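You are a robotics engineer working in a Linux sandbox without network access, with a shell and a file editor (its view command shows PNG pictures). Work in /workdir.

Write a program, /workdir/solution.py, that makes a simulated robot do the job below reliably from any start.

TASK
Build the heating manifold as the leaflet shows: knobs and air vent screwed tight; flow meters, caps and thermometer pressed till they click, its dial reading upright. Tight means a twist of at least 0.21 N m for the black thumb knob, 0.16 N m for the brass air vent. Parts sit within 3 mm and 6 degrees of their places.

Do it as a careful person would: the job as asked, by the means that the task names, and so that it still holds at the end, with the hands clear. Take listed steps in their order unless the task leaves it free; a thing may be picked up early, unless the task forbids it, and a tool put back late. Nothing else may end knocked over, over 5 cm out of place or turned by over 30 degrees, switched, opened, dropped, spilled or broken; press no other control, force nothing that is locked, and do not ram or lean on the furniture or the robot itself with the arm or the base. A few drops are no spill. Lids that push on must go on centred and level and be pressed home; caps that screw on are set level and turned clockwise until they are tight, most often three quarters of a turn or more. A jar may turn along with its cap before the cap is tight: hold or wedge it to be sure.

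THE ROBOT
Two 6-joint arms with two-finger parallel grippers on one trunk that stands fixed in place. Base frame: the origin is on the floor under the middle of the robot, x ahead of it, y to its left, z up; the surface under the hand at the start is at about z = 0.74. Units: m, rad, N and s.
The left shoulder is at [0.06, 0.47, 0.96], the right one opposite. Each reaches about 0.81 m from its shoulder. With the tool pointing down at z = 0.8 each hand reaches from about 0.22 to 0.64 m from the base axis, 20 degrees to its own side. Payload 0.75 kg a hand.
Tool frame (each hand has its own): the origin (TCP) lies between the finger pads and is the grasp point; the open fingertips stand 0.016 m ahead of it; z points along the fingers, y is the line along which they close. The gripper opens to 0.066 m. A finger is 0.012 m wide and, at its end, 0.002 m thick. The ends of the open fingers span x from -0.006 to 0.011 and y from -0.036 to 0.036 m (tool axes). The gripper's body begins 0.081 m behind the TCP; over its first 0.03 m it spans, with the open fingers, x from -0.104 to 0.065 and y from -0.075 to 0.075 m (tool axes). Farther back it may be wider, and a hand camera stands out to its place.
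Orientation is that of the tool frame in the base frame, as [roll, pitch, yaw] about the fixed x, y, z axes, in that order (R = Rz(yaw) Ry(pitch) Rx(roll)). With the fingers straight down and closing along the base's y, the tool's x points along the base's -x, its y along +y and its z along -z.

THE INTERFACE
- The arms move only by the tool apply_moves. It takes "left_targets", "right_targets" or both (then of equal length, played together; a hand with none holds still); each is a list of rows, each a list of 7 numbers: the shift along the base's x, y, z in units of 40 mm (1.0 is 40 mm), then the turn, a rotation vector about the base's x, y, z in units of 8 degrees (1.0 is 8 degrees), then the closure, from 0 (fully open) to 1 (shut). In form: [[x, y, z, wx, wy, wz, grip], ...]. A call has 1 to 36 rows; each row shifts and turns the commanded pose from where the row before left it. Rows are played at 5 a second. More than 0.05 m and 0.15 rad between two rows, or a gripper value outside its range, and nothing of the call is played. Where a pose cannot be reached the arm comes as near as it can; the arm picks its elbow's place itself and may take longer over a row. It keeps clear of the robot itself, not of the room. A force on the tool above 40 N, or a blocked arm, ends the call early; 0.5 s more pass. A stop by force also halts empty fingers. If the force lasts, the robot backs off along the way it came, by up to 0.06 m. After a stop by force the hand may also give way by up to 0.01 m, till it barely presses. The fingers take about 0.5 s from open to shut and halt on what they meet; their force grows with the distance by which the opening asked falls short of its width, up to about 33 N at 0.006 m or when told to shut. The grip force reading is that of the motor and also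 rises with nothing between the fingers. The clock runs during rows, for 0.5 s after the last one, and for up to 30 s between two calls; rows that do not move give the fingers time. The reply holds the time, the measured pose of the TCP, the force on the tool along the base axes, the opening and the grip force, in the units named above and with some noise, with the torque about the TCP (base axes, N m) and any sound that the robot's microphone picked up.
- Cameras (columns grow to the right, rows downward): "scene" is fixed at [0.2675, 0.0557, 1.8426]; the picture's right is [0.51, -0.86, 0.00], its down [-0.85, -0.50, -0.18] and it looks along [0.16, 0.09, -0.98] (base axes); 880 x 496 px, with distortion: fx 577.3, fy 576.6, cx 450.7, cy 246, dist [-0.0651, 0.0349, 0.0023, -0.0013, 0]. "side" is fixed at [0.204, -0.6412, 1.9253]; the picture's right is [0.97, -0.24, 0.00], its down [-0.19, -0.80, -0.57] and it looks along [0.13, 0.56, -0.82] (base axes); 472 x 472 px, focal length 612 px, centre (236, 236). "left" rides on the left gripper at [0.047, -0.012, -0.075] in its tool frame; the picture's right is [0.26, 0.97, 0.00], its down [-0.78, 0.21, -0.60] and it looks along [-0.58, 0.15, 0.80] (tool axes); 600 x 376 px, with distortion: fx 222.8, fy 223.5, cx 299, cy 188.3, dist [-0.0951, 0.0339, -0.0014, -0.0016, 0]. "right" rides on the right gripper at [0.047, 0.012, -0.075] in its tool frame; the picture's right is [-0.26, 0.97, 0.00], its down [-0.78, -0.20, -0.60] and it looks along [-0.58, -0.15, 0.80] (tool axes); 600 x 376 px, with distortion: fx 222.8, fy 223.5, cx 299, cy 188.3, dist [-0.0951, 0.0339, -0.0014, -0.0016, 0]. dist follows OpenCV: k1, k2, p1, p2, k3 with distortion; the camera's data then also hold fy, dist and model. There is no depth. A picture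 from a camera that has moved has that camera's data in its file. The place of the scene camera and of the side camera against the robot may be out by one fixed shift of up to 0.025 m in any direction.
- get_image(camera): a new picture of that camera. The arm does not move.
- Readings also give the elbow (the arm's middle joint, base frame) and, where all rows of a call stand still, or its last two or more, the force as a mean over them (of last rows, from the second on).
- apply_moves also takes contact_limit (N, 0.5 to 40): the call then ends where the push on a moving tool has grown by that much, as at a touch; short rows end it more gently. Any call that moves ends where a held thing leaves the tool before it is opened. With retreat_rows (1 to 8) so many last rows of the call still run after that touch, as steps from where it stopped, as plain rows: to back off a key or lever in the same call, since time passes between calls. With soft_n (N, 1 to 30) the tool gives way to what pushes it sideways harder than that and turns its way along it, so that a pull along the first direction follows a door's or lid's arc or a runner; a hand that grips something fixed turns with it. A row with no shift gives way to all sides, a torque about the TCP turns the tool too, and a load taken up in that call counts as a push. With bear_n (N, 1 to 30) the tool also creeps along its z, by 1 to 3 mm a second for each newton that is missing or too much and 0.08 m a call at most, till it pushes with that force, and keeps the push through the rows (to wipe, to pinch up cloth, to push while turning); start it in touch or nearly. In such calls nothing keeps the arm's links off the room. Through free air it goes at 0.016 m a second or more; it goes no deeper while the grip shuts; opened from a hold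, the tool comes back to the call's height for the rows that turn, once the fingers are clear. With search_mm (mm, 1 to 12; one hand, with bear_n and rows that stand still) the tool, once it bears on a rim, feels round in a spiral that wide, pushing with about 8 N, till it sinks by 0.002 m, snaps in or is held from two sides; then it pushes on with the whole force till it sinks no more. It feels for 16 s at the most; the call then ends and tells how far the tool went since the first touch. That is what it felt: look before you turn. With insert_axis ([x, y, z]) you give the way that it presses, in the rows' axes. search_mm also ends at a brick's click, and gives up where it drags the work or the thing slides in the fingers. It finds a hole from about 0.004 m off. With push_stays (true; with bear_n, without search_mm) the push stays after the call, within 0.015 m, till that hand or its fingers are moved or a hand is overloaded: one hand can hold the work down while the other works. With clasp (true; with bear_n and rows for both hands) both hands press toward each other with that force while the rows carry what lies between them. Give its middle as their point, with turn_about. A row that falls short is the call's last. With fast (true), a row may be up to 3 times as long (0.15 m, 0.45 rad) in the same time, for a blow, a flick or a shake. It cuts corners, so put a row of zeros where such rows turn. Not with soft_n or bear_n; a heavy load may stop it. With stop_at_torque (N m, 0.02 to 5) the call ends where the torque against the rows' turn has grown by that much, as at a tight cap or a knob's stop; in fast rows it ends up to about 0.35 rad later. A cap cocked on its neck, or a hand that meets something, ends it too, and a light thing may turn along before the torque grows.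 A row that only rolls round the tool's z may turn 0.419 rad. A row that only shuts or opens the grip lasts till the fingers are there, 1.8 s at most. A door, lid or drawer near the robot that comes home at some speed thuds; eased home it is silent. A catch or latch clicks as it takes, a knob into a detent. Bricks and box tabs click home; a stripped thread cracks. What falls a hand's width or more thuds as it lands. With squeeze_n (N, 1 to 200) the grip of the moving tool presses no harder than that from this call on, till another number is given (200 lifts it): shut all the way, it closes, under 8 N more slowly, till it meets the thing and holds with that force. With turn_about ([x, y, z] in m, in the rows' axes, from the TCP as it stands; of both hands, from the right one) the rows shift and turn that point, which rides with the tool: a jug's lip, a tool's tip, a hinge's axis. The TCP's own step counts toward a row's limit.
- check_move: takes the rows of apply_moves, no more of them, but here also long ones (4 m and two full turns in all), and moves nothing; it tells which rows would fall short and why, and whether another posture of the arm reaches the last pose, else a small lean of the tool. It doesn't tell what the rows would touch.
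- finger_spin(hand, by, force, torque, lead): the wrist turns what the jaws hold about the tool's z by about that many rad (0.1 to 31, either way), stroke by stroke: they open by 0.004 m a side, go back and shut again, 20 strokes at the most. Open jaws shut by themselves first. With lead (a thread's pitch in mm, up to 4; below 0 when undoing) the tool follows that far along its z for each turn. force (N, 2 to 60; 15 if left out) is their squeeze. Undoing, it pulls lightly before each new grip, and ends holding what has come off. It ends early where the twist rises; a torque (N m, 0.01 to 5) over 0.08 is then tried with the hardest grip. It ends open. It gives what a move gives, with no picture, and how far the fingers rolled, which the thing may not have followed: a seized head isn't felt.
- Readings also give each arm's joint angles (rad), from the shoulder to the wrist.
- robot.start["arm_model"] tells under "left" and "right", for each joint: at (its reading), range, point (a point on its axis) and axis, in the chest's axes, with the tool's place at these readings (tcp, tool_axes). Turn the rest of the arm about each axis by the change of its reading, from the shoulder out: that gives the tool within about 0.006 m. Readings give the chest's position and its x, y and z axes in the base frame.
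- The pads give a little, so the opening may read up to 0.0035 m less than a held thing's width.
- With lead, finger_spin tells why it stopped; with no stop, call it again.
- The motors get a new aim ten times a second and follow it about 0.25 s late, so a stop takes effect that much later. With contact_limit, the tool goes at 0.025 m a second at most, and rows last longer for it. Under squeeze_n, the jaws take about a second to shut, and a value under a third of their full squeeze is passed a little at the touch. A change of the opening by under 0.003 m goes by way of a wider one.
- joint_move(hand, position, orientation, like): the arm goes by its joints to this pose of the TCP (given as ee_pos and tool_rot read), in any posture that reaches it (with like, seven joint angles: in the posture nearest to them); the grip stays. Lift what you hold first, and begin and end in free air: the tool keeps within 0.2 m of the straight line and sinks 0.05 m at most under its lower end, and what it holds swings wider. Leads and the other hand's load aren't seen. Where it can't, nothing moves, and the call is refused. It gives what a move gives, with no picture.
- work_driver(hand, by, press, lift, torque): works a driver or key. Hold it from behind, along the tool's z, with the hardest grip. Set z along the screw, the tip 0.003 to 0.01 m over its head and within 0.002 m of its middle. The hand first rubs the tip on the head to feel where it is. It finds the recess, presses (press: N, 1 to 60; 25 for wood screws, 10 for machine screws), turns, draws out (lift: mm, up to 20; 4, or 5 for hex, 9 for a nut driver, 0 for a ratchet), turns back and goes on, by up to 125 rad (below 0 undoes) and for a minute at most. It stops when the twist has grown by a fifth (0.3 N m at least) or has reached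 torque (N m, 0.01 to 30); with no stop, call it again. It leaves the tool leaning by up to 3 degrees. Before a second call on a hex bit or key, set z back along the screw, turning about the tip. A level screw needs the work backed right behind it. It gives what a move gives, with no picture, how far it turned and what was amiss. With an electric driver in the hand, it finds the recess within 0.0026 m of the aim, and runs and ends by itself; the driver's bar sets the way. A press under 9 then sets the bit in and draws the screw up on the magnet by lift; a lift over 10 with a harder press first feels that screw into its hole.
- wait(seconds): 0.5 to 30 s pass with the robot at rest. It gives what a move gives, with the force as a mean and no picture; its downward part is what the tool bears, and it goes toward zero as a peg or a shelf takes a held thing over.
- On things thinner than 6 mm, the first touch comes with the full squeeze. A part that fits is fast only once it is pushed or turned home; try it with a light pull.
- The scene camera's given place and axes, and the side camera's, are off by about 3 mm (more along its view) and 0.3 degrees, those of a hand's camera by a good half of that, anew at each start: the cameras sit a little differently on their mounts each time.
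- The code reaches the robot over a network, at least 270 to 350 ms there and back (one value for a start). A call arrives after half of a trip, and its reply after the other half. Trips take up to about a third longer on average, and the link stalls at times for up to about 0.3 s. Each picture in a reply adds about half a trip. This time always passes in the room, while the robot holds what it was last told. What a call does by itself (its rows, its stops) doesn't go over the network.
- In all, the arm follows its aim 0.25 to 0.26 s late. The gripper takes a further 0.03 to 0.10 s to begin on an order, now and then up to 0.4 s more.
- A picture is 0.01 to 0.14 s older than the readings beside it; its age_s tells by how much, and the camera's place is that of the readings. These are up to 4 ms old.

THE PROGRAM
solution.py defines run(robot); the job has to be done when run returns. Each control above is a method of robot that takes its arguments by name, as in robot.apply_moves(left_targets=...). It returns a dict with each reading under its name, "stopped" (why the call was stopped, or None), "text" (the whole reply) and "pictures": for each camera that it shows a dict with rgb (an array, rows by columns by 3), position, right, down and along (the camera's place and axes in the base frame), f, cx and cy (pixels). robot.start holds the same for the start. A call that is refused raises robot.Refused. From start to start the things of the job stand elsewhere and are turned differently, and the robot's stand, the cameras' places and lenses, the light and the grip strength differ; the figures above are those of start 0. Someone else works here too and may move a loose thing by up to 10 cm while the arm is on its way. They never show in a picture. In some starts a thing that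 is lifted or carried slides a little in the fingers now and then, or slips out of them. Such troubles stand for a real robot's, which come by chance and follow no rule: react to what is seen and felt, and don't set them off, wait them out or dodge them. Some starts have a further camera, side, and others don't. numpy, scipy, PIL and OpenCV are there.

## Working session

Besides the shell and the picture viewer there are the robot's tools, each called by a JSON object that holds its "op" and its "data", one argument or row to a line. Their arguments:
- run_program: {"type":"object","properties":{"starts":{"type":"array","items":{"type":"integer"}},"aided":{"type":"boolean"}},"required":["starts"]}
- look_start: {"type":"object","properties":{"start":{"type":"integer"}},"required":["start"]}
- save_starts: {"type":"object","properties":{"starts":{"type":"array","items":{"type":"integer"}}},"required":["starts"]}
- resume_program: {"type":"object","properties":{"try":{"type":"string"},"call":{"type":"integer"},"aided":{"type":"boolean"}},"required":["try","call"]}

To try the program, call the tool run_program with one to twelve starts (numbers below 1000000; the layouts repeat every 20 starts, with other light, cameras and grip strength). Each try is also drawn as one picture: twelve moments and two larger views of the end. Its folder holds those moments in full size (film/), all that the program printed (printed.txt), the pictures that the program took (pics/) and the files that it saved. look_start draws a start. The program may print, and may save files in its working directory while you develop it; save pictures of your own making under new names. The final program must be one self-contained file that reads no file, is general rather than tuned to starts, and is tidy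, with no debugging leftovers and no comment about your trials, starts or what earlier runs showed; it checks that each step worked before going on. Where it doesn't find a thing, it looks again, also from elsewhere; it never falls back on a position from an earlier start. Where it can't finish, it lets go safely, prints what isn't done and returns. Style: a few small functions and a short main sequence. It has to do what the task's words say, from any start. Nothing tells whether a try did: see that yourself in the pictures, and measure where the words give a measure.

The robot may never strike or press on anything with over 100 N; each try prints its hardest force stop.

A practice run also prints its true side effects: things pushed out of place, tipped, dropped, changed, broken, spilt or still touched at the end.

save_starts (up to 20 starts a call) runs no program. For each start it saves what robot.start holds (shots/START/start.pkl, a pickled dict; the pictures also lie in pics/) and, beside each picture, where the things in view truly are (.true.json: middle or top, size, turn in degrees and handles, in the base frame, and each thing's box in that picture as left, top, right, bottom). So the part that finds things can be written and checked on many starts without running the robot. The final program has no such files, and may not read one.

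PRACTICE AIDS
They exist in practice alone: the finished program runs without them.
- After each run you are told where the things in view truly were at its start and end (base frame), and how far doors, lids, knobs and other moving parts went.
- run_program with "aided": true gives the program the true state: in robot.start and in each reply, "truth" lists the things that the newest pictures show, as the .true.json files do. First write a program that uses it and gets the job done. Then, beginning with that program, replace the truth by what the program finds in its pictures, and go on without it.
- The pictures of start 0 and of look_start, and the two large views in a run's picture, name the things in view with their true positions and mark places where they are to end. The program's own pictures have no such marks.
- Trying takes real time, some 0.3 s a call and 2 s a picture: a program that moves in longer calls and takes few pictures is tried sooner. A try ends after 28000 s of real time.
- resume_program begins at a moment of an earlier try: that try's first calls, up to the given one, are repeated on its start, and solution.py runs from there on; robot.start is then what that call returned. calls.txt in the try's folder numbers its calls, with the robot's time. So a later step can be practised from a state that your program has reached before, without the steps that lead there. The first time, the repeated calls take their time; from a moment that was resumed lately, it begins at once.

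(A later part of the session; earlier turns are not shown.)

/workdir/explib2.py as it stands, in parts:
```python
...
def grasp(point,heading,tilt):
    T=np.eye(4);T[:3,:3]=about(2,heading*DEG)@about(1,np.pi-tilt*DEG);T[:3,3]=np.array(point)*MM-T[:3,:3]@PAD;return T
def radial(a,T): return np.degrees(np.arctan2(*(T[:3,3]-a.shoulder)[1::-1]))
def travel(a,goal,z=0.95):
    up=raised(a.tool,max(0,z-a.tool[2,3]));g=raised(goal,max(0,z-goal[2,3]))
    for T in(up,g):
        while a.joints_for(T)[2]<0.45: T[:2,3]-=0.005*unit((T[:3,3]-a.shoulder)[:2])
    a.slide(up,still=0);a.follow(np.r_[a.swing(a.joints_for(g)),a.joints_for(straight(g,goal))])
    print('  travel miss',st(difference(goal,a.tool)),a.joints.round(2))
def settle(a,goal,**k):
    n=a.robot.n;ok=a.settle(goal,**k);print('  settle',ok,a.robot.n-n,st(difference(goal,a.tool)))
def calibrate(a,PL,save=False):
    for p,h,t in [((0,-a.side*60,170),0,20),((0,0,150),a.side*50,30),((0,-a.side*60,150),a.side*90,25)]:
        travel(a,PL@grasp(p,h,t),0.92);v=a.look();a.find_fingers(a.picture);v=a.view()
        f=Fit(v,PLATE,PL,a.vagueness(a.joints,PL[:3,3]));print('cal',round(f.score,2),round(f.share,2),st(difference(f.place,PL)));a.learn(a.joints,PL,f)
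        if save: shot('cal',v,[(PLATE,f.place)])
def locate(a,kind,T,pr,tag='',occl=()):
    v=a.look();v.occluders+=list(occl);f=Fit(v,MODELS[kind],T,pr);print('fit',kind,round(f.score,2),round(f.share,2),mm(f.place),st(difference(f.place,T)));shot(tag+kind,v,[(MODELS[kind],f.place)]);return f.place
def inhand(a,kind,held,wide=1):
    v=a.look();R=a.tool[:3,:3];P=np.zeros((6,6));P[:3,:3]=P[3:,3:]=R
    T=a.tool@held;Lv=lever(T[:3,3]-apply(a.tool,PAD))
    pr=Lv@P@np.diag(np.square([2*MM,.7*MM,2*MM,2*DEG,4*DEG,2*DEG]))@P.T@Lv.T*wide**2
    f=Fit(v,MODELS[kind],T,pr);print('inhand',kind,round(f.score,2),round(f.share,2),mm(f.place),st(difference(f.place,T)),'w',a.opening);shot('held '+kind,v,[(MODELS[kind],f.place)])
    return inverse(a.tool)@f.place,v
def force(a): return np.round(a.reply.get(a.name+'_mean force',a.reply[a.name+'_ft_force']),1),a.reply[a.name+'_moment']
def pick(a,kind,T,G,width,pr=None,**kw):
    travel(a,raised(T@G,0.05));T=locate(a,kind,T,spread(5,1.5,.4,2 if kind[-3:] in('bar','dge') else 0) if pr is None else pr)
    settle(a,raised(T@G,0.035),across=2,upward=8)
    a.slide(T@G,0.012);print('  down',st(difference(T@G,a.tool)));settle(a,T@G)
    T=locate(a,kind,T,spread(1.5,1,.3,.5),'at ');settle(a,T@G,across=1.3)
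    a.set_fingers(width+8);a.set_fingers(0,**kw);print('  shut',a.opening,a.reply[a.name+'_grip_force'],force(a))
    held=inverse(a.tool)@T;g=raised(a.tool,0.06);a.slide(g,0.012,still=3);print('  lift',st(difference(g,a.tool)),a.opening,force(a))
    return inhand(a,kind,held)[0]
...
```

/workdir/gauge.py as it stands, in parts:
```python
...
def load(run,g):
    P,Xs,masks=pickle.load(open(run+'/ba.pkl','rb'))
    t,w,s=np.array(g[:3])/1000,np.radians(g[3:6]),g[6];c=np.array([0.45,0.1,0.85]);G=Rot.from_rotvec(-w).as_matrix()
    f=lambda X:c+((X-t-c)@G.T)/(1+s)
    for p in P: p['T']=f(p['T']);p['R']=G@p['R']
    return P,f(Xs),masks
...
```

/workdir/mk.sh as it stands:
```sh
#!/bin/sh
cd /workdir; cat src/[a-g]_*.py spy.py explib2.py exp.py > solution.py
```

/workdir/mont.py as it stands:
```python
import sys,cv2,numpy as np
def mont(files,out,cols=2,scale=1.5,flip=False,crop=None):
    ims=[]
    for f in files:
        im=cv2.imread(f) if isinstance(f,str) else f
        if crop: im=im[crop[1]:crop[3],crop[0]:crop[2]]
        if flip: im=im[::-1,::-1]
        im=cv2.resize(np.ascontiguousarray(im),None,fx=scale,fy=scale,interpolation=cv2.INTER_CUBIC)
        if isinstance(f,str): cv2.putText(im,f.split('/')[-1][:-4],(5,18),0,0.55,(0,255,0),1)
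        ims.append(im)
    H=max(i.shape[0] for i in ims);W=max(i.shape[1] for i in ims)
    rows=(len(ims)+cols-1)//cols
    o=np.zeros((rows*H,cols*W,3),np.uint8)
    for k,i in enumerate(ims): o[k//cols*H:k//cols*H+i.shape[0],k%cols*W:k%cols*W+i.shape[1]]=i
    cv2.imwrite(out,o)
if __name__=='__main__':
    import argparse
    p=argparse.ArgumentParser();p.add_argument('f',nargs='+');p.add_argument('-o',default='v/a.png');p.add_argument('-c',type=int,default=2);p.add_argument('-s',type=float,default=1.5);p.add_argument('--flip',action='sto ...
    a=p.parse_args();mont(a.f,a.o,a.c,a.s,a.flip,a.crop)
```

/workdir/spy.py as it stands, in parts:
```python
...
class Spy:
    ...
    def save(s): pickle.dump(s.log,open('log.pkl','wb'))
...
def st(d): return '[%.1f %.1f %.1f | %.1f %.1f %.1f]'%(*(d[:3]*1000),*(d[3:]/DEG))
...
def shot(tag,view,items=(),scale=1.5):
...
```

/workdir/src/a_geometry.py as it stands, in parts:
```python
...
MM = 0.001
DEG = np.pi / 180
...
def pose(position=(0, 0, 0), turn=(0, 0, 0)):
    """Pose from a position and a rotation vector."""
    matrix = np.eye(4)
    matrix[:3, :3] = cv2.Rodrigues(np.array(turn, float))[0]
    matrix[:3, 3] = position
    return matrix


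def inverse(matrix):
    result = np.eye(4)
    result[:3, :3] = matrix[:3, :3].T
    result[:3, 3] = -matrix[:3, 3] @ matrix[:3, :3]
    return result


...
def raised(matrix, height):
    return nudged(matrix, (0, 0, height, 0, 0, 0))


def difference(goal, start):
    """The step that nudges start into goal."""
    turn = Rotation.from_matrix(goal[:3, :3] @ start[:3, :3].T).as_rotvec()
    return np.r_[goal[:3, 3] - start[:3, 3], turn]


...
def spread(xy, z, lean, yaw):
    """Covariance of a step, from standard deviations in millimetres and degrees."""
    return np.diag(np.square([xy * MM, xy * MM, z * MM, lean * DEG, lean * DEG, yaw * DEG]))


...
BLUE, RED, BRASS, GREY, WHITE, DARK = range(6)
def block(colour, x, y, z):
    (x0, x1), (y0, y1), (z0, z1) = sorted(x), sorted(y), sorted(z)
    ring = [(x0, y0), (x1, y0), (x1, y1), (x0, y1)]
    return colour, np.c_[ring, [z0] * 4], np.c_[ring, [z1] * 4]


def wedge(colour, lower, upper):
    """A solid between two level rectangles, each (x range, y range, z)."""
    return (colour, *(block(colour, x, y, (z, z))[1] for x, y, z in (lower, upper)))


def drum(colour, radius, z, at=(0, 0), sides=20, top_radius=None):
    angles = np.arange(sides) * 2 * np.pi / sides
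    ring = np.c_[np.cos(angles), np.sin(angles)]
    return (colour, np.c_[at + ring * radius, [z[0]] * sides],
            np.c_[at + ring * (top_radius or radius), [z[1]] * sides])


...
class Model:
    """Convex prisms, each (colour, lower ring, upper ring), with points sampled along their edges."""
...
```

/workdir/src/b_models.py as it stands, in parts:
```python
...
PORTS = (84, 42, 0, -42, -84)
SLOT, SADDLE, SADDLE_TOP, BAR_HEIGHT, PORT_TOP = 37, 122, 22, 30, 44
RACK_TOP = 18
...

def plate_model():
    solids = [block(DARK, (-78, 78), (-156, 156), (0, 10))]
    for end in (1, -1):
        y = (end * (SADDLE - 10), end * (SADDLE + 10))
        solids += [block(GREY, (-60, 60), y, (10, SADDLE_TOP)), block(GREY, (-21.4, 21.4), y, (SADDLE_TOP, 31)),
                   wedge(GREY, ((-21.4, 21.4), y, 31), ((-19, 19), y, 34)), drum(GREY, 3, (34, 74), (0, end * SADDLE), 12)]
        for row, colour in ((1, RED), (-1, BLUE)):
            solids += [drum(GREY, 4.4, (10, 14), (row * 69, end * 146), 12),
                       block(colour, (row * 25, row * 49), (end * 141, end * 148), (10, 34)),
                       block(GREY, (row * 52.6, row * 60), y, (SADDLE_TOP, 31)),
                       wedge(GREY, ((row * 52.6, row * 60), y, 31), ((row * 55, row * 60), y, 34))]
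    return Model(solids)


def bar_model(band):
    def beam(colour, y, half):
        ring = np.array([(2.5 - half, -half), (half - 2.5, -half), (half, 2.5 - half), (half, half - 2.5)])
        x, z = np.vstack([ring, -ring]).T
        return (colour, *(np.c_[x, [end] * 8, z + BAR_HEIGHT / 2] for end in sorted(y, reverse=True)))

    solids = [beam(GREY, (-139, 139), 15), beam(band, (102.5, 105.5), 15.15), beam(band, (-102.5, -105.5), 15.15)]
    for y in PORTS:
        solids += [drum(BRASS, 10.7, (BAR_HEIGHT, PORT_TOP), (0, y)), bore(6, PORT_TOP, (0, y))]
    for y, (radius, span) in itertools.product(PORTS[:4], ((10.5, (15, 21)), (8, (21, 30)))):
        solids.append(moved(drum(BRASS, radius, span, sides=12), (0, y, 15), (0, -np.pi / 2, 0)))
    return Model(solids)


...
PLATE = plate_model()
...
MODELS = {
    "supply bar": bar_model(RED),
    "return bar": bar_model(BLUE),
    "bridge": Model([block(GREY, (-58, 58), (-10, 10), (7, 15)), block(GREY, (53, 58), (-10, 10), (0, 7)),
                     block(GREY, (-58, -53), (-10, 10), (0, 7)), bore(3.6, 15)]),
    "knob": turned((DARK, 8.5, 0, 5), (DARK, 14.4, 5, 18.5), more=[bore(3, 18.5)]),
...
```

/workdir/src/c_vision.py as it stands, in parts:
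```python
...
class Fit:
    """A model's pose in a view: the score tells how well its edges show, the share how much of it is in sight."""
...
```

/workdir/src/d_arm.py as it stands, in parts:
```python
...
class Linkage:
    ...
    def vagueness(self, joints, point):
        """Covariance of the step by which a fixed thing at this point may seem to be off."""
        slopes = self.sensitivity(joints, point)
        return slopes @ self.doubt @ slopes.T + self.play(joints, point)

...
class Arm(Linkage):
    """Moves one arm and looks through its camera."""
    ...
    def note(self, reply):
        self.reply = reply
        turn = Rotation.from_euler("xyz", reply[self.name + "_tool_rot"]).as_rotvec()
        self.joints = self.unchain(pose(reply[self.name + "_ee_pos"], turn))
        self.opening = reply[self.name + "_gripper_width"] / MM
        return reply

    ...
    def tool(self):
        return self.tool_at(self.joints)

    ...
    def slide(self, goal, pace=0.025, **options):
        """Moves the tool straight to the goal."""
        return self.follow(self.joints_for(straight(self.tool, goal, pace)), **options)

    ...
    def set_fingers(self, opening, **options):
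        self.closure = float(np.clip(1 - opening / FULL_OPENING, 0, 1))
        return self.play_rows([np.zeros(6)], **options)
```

View /workdir/v/a.png

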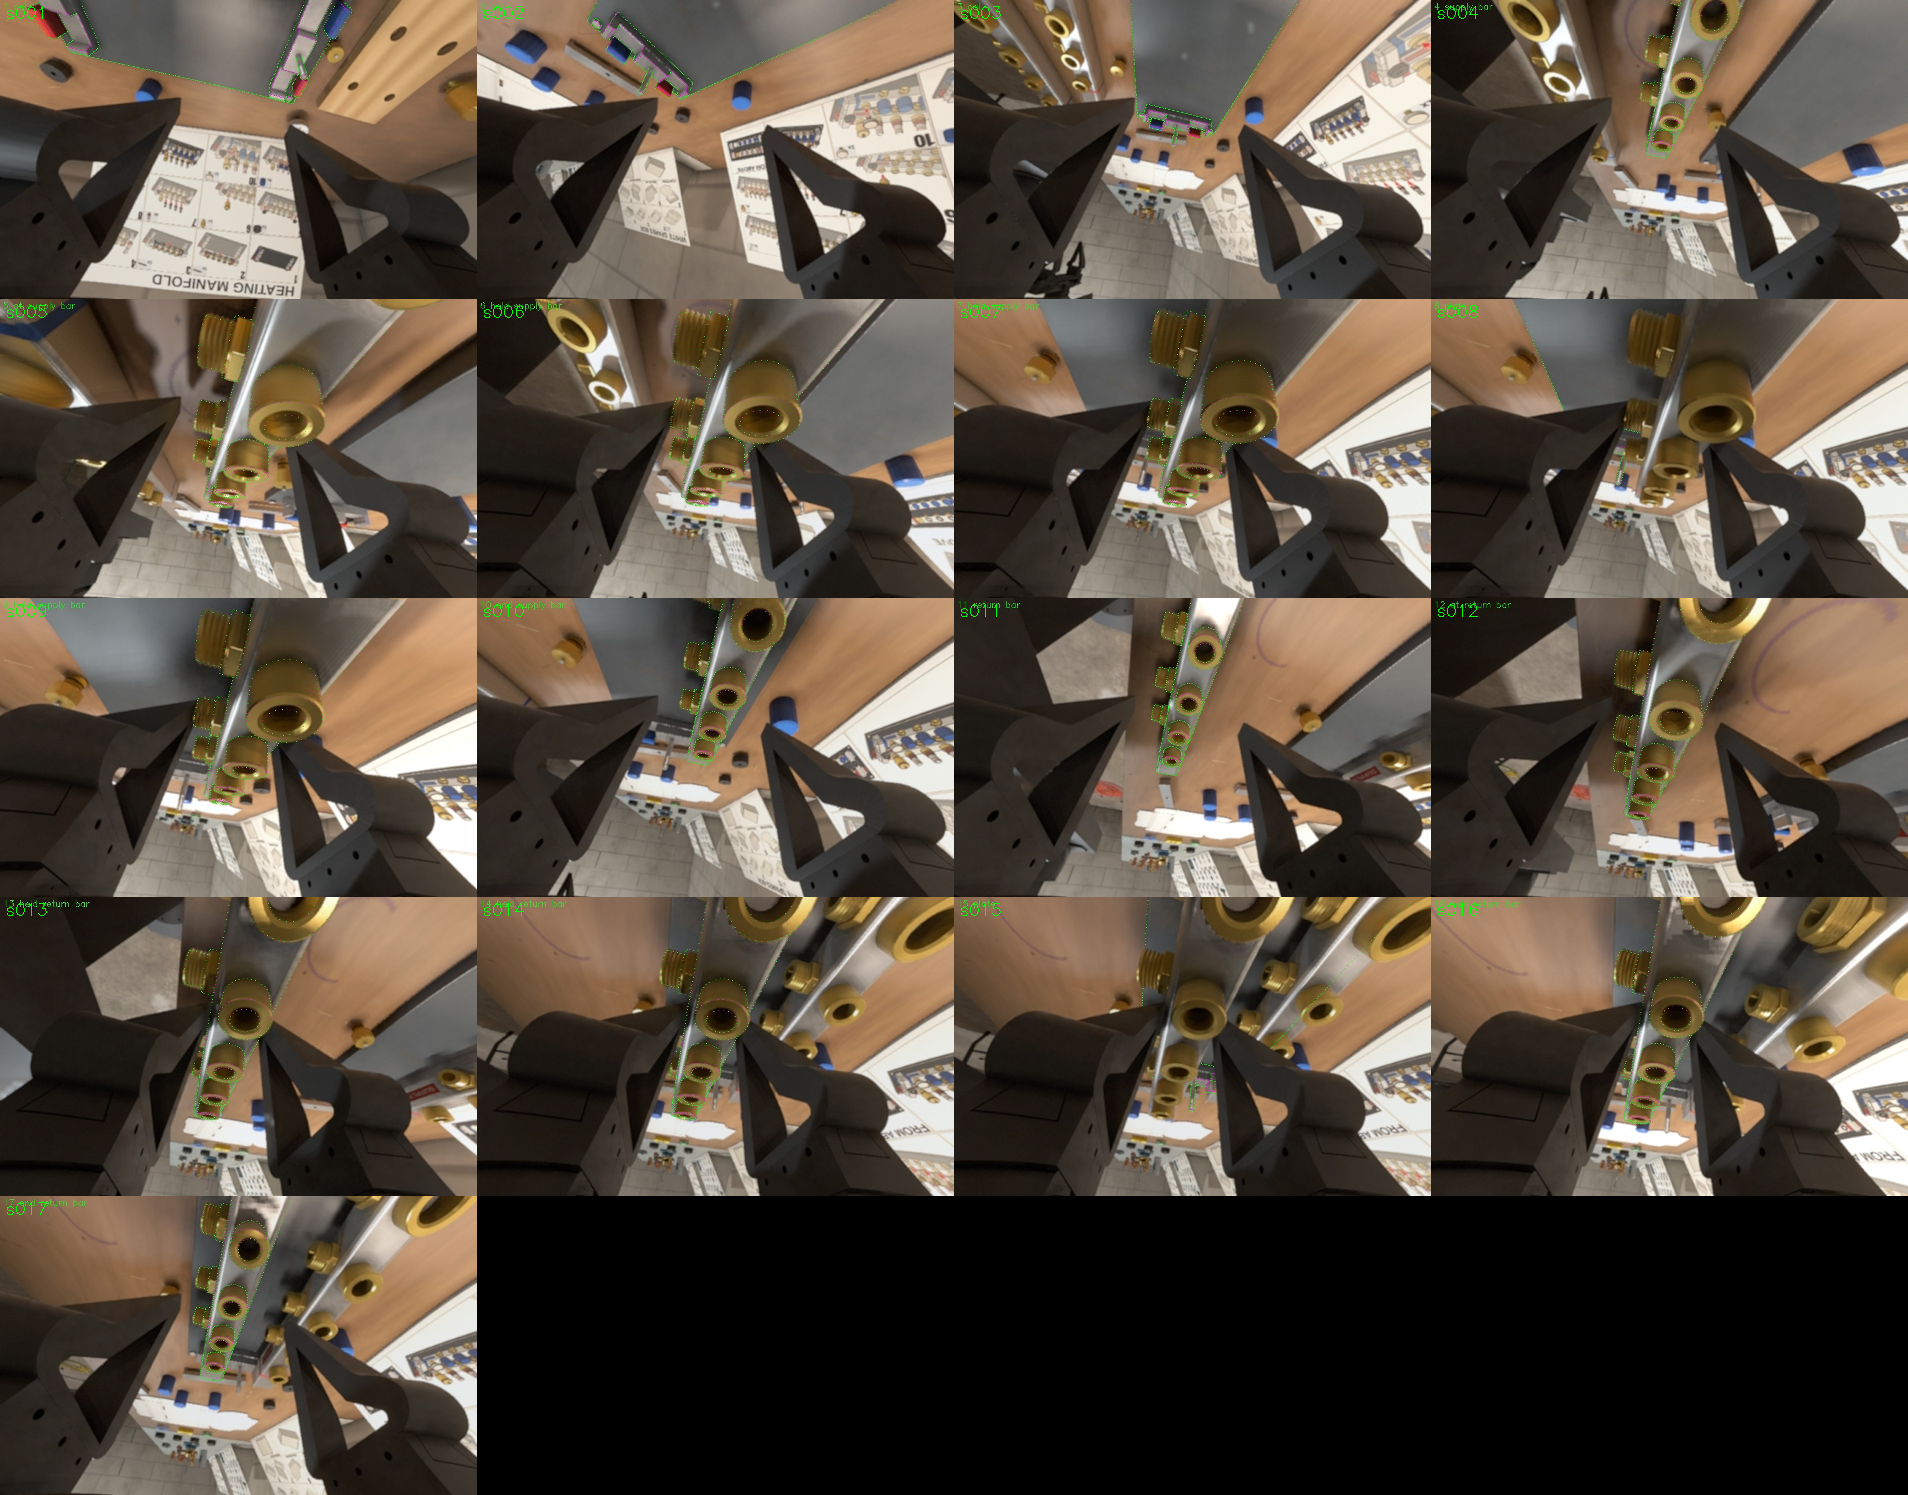

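```bash
cd /workdir && python3 - <<'E'
s=open('src/b_models.py').read()
a=s.index("def plate_model");b=s.index("def bar_model")
s=s[:a]+'''def plate_model():
    solids = [block(DARK, (-78, 78), (-156, 156), (0, PLATE_TOP))]
    for end in (1, -1):
        y = (end * (SADDLE - 10), end * (SADDLE + 10))
        solids += [block(GREY, (-60, 60), y, (PLATE_TOP, SADDLE_TOP)), block(GREY, (-21.4, 21.4), y, (SADDLE_TOP, 33)),
                   wedge(GREY, ((-21.4, 21.4), y, 33), ((-19, 19), y, 36)), drum(GREY, 3, (36, STUD_TOP), (0, end * SADDLE), 12)]
        for row, colour in ((1, RED), (-1, BLUE)):
            solids += [drum(GREY, 4.4, (PLATE_TOP, 16), (row * 69, end * 146), 12),
                       block(colour, (row * 25, row * 49), (end * 141, end * 148), (PLATE_TOP, 36)),
                       block(GREY, (row * 52.6, row * 60), y, (SADDLE_TOP, 33)),
                       wedge(GREY, ((row * 52.6, row * 60), y, 33), ((row * 55, row * 60), y, 36))]
    return Model(solids)


'''+s[b:]
s=s.replace("SLOT, SADDLE, SADDLE_TOP, BAR_HEIGHT, PORT_TOP = 37, 122, 22, 30, 44","SLOT, SADDLE = 37, 122\nPLATE_TOP, SADDLE_TOP, STUD_TOP, BAR_HEIGHT, PORT_TOP = 12, 24, 76, 30, 44")
open('src/b_models.py','w').write(s)
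E
cat >> explib2.py <<'E'
def keep(name,*arms,**more): pickle.dump(([{k:v for k,v in a.__dict__.items() if k not in('robot','picture','reply')} for a in arms],more),open(name,'wb'))
def revive(robot,path):
    ds,more=pickle.load(open(path,'rb'));out=[]
    for d in ds:
        a=Arm.__new__(Arm);a.__dict__.update(d);a.robot=robot;a.note(robot.start);out.append(a)
    return (*out,more)
def offer(a,kind,held,goal,hover,ref,refT,z=0.9):
    travel(a,raised(goal,hover+0.02)@inverse(held),z);settle(a,raised(goal,hover+0.005)@inverse(held),across=2,upward=4)
    for it in range(2):
        held,v=inhand(a,kind,held);v.occluders.append((MODELS[kind],a.tool@held))
        f=Fit(v,ref,refT,a.vagueness(a.joints,refT[:3,3])*2+spread(.5,.3,0,.1));g=f.place@inverse(refT)@goal;print('ref',round(f.score,2),round(f.share,2),st(difference(g,goal)));shot('ref',v,[(ref,f.place)])
        settle(a,raised(g,hover)@inverse(held),across=0.8)
    return held,g
def lower(a,held,goal,dzs):
    for dz in dzs:
        a.slide(raised(goal,dz*MM)@inverse(held),0.005,still=3);print('lower',dz,st(difference(a.tool@held,goal)),force(a))
E
cat > exp.py <<'E'
def run(robot):
    robot=Spy(robot)
    try:
        L=Arm(robot,'left');R=Arm(robot,'right');PL=pose((0.527,0.10,0.74))
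        travel(R,grasp((300,-400,1000),20,0),1.0)
        calibrate(L,PL)
        for kind,T,x,G in(('supply bar',pose((0.3815,0.113,0.74),(0,0,-2*DEG)),37,grasp((-7.5,0,17),-90,25)),('return bar',pose((0.2975,0.049,0.74),(0,0,4*DEG)),-37,grasp((-7.5,0,17),-90,10))):
            held=pick(L,kind,T,G,45)
            held,goal=offer(L,kind,held,PL@pose((x*MM,0,24*MM)),0.02,PLATE,PL)
            lower(L,held,goal,(8,-3))
            L.set_fingers(56);L.slide(raised(L.tool,0.05),0.012);L.set_fingers(66)
        travel(L,grasp((300,450,1000),-20,0),1.0)
        calibrate(R,PL)
        kind='bridge';T=pose((.5,-.119,.74),(0,0,8*DEG))
        held=pick(R,kind,T,grasp((0,0,11),0,30),20)
        held,goal=offer(R,kind,held,PL@pose((0,-.122,.047)),0.026,PLATE,PL)
        lower(R,held,goal,(17,10,3,-3))
        R.set_fingers(36);R.slide(raised(R.tool,0.05),0.012);R.set_fingers(66);locate(R,kind,goal,spread(2,2,1,1),'end ')
        kind='knob';T=pose((.644,-.203,.74));h=radial(R,T)
        held=pick(R,kind,T,grasp((0,0,12),h,28),29)
        g=PL@pose((0,-.122,.062));g=g@pose(turn=(0,0,(radial(R,g)-h+20)*DEG))
        held,goal=offer(R,kind,held,g,0.019,PLATE,PL)
        keep('k.pkl',L,R,held=held,goal=goal);print('CALL',robot.n)
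        lower(R,held,goal,(14,10,6,2))
        inhand(R,kind,held)
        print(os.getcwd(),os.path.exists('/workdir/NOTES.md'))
    finally: robot.save()
E
./mk.sh
```

```text
(no output)
```

{"op": "run_program", "data": {
  "starts": [0]
}}

```text
start 0: the program ran to its end; ended at 280 s after 172 calls; force stops 3, the hardest at 40 N; side effects: mf bridge1 is still touched; picture: runs/009_start0/film.png
truly, at the start (base frame, m): red-banded supply bar middle [0.374, 0.113, 0.762], turned -92.0 degrees; blue-banded return bar middle [0.29, 0.049, 0.762], turned -86.0 degrees; clamp bridge middle [0.331, -0.21, 0.747], turned 17.0 degrees; clamp bridge middle [0.5, -0.119, 0.747], turned 98.0 degrees; brass valve insert middle [0.367, 0.492, 0.754], turned -83.0 degrees; brass valve insert middle [0.518, 0.265, 0.754], turned -8.0 degrees; brass valve insert middle [0.428, 0.056, 0.754], turned -10.0 degrees; brass valve insert middle [0.468, 0.516, 0.754], turned -95.0 degrees; black thumb knob middle [0.644, -0.203, 0.749], turned 107.0 degrees; black thumb knob middle [0.64, -0.092, 0.749], turned -36.0 degrees; flow meter middle [0.255, 0.349, 0.769], turned 24.0 degrees; blue valve cap middle [0.515, -0.217, 0.757], turned -168.0 degrees; flow meter middle [0.271, 0.276, 0.769], turned 14.0 degrees; blue valve cap middle [0.639, 0.044, 0.757], turned -170.0 degrees; flow meter middle [0.286, 0.43, 0.769], turned -91.0 degrees; blue valve cap middle [0.41, -0.175, 0.757], turned -148.0 degrees
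truly, at the end (base frame, m): red-banded supply bar middle [0.555, 0.101, 0.786], turned -90.0 degrees; blue-banded return bar middle [0.482, 0.101, 0.786], turned -90.0 degrees; clamp bridge middle [0.331, -0.21, 0.747], turned 17.0 degrees; clamp bridge middle [0.525, -0.002, 0.805], turned -90.0 degrees; brass valve insert middle [0.367, 0.492, 0.754], turned -83.0 degrees; brass valve insert middle [0.518, 0.265, 0.754], turned -8.0 degrees; brass valve insert middle [0.428, 0.056, 0.754], turned -10.0 degrees; brass valve insert middle [0.468, 0.516, 0.754], turned -95.0 degrees; black thumb knob middle [0.622, -0.205, 0.749], turned -113.0 degrees; black thumb knob middle [0.64, -0.092, 0.749], turned -36.0 degrees; flow meter middle [0.255, 0.349, 0.769], turned 24.0 degrees; blue valve cap middle [0.515, -0.217, 0.757], turned -168.0 degrees; flow meter middle [0.271, 0.276, 0.769], turned 14.0 degrees; blue valve cap middle [0.639, 0.044, 0.757], turned -170.0 degrees; flow meter middle [0.286, 0.43, 0.769], turned -91.0 degrees; blue valve cap middle [0.41, -0.175, 0.757], turned -148.0 degrees
ne | stops so far: 3, the hardest at 40 N
  shut 0.0 25.9 (array([ 0.7,  0.1, -0.5]), [0.11, -0.02, -0.03])
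      [153 t=254] apply_moves None | stops so far: 3, the hardest at 40 N
  lift [-3.2 -1.1 -4.9 | -0.2 0.5 0.1] 0.0 (array([ 3.9,  1.8, -5.9]), [0.04, -0.22, 0.02])
inhand knob 0.02 0.83 (670.2 -189.7 811.8 | lean -1.4 -0.7 yaw -0.0) [2.3 1.2 1.9 | 0.5 -0.9 0.1] w 0.0
      [155 t=256] apply_moves None | stops so far: 3, the hardest at 40 N
      [156 t=258] apply_moves None | stops so far: 3, the hardest at 40 N
  travel miss [3.0 -1.6 -2.5 | -0.8 -0.5 -0.3] [ 0.71  0.88  0.92  0.2   0.91 -0.53]
      [157 t=260] apply_moves None | stops so far: 3, the hardest at 40 N
  settle True 1 [0.6 0.4 -0.6 | 0.1 -0.3 0.1]
inhand knob 0.17 0.71 (526.1 -19.1 828.3 | lean 1.5 -1.6 yaw 39.6) [0.5 3.9 2.2 | 1.7 1.3 0.4] w 0.0
ref 0.2 0.49 [2.5 10.2 2.9 | 0.8 -0.2 0.9]
      [159 t=262] apply_moves None | stops so far: 3, the hardest at 40 N
      [160 t=263] apply_moves None | stops so far: 3, the hardest at 40 N
      [161 t=265] apply_moves None | stops so far: 3, the hardest at 40 N
      [162 t=266] apply_moves None | stops so far: 3, the hardest at 40 N
      [163 t=267] apply_moves None | stops so far: 3, the hardest at 40 N
  settle False 5 [-0.3 -0.6 -1.9 | -0.1 0.1 -0.1]
inhand knob 0.17 0.8 (527.3 -13.5 823.9 | lean 1.9 1.1 yaw 40.1) [-2.0 -2.4 -2.3 | -2.1 2.2 -0.1] w 0.0
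ref 0.21 0.46 [1.7 9.3 2.3 | 0.9 -0.0 0.7]
      [165 t=269] apply_moves None | stops so far: 3, the hardest at 40 N
      [166 t=270] apply_moves None | stops so far: 3, the hardest at 40 N
      [167 t=272] apply_moves None | stops so far: 3, the hardest at 40 N
  settle True 3 [0.4 0.3 -1.6 | -0.1 0.0 0.1]
CALL 167
      [168 t=274] apply_moves None | stops so far: 3, the hardest at 40 N
lower 14 [0.7 -1.4 11.1 | -0.1 0.1 -0.3] (array([-4.1, -3.9,  2.3]), [0.15, -0.11, -0.07])
      [169 t=275] apply_moves None | stops so far: 3, the hardest at 40 N
lower 10 [-0.2 -0.9 10.6 | 0.0 0.1 0.3] (array([-2.1, -2.9,  4.4]), [-0.26, 0.13, 0.04])
      [170 t=277] apply_moves None | stops so far: 3, the hardest at 40 N
lower 6 [-0.9 2.0 7.3 | 0.0 -0.2 0.2] (array([-4.4, -4.8,  4.4]), [-0.18, 0.22, 0.04])
      [171 t=279] apply_moves None | stops so far: 3, the hardest at 40 N
lower 2 [0.5 2.1 6.6 | 0.3 -0.2 -0.1] (array([-2.9, -1.6,  6.5]), [-0.3, 0.12, 0.05])
inhand knob 0.17 0.69 (531.0 -6.5 813.8 | lean -3.0 -5.6 yaw 40.3) [2.6 4.3 2.5 | 4.3 -2.8 0.6] w 0.0
/workdir/runs/009_start0 True
```

```bash
cd /workdir; tail -n +42 runs/009_start0/printed.txt | head -50; python3 mont.py $(ls runs/009_start0/s0*.jpg | tail -16) -c 3 -s 0.7 --crop 0 0 900 400 -o v/a.png
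```

```text
  settle False 5 [-0.6 -0.6 -0.0 | -0.1 0.2 0.5]
inhand return bar 0.41 0.72 (488.3 99.5 774.9 | lean 0.5 0.4 yaw 0.0) [-0.0 0.1 0.0 | 0.5 0.1 -0.0] w 44.699999999999996
ref 0.46 0.26 [-0.6 -0.8 -0.8 | -0.4 -0.3 0.3]
  settle False 5 [-0.5 0.9 -1.3 | 0.3 0.4 -0.1]
lower 8 [-0.5 1.1 11.9 | 0.1 0.1 -0.1] (array([-4.1,  3.3, -1.5]), [0.05, -0.05, -0.06])
lower -3 [1.0 2.2 6.1 | 0.1 -0.0 -0.0] (array([-3.1,  5.6, 16.2]), [0.45, 0.46, -0.18])
  travel miss [-1.3 1.7 -15.8 | -1.0 0.9 0.3] [ 0.14 -0.38  2.07 -0.05  1.44 -0.19]
  travel miss [34.6 48.6 29.1 | 1.3 -1.3 -0.3] [ 0.9   1.16  0.24 -0.27  1.56  0.87]
cal 0.36 0.6 [5.0 -9.1 -27.8 | -2.9 0.4 0.1]
  travel miss [29.4 38.2 15.1 | -0.2 -1.4 -0.1] [ 0.88  1.18  0.34 -0.01  1.16 -0.  ]
cal 0.28 0.64 [11.2 -3.6 5.4 | 0.3 -1.9 -0.9]
  travel miss [31.4 28.4 10.8 | -0.3 -1.2 -0.3] [ 0.73  1.13  0.4   0.3   1.34 -0.86]
cal 0.24 0.59 [-3.0 -0.7 -2.6 | -0.3 -0.0 0.9]
  travel miss [5.3 3.9 -7.0 | 2.2 0.6 -0.0] [ 0.8   0.7   1.51 -0.63  0.65  1.08]
fit bridge 0.65 0.76 (505.1 -124.0 749.5 | lean -0.4 -0.0 yaw 4.4) [5.1 -5.0 9.5 | 0.0 -0.4 -3.6]
  settle True 3 [-1.3 0.6 -0.3 | -0.0 0.3 0.1]
  down [-0.3 -0.2 -7.6 | 0.2 0.1 -0.3]
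      [102 t=178] apply_moves stopped in row 2 (right hand): the force on the tool passed its limit at 40 N (the readings are from after the stop); the commanded pose is now the measured one | stops so far: 1, the hardest at 40 N | stopped in row 2 (right hand): the force on the tool passed its limit at 40 N (the readings are from after the stop); the commanded pose is now the measured one
  settle False 2 [-1.9 -2.4 -7.6 | -0.4 0.6 -0.4]
fit bridge 0.72 0.89 (507.2 -126.3 753.1 | lean -0.1 0.0 yaw 4.7) [2.0 -2.3 3.6 | -0.1 0.3 0.3]
      [104 t=180] apply_moves None | stops so far: 1, the hardest at 40 N
      [105 t=181] apply_moves None | stops so far: 1, the hardest at 40 N
      [106 t=183] apply_moves None | stops so far: 1, the hardest at 40 N
      [107 t=184] apply_moves None | stops so far: 1, the hardest at 40 N
      [108 t=185] apply_moves None | stops so far: 1, the hardest at 40 N
  settle False 5 [0.6 -3.6 -3.8 | -0.5 0.3 -0.1]
      [109 t=186] apply_moves None | stops so far: 1, the hardest at 40 N
      [110 t=188] apply_moves None | stops so far: 1, the hardest at 40 N
  shut 19.3 33.0 (array([-0. ,  5.6,  9.9]), [0.41, -0.02, 0.04])
      [111 t=190] apply_moves None | stops so far: 1, the hardest at 40 N
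  lift [-5.6 22.7 15.9 | 1.7 -2.0 2.2] 19.099999999999998 (array([ 1.3,  1. , -7.1]), [0.15, -0.11, 0.14])
inhand bridge 0.69 0.87 (511.4 -144.9 797.6 | lean 1.6 1.4 yaw 4.8) [-0.6 4.9 0.2 | 0.4 -0.2 2.3] w 19.099999999999998
      [113 t=193] apply_moves None | stops so far: 1, the hardest at 40 N
      [114 t=197] apply_moves None | stops so far: 1, the hardest at 40 N
  travel miss [4.8 -2.8 2.0 | 0.5 -0.1 -0.5] [ 0.9   1.07  0.66 -0.49  1.17  1.01]
      [115 t=198] apply_moves None | stops so far: 1, the hardest at 40 N
      [116 t=200] apply_moves None | stops so far: 1, the hardest at 40 N
      [117 t=201] apply_moves None | stops so far: 1, the hardest at 40 N
      [118 t=202] apply_moves None | stops so far: 1, the hardest at 40 N
      [119 t=203] apply_moves None | stops so far: 1, the hardest at 40 N
  settle False 5 [0.5 -3.1 -6.2 | -0.7 0.5 -0.4]
inhand bridge 0.73 0.83 (524.3 -18.5 826.7 | lean -0.3 1.5 yaw 0.7) [-2.7 0.4 2.0 | -2.3 0.3 0.3] w 19.099999999999998
ref 0.22 0.07 [1.5 -0.6 2.0 | -0.3 -0.4 0.5]
      [121 t=205] apply_moves None | stops so far: 1, the hardest at 40 N
      [122 t=207] apply_moves None | stops so far: 1, the hardest at 40 N
      [123 t=208] apply_moves None | stops so far: 1, the hardest at 40 N
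      [124 t=210] apply_moves None | stops so far: 1, the hardest at 40 N
      [125 t=211] apply_moves None | stops so far: 1, the hardest at 40 N
  settle False 5 [-2.2 5.1 1.4 | 0.9 -0.3 0.1]
inhand bridge 0.33 0.61 (532.7 -27.7 809.8 | lean 3.4 2.4 yaw -5.2) [-0.1 1.5 -5.6 | -1.4 3.7 -5.2] w 12.9
```

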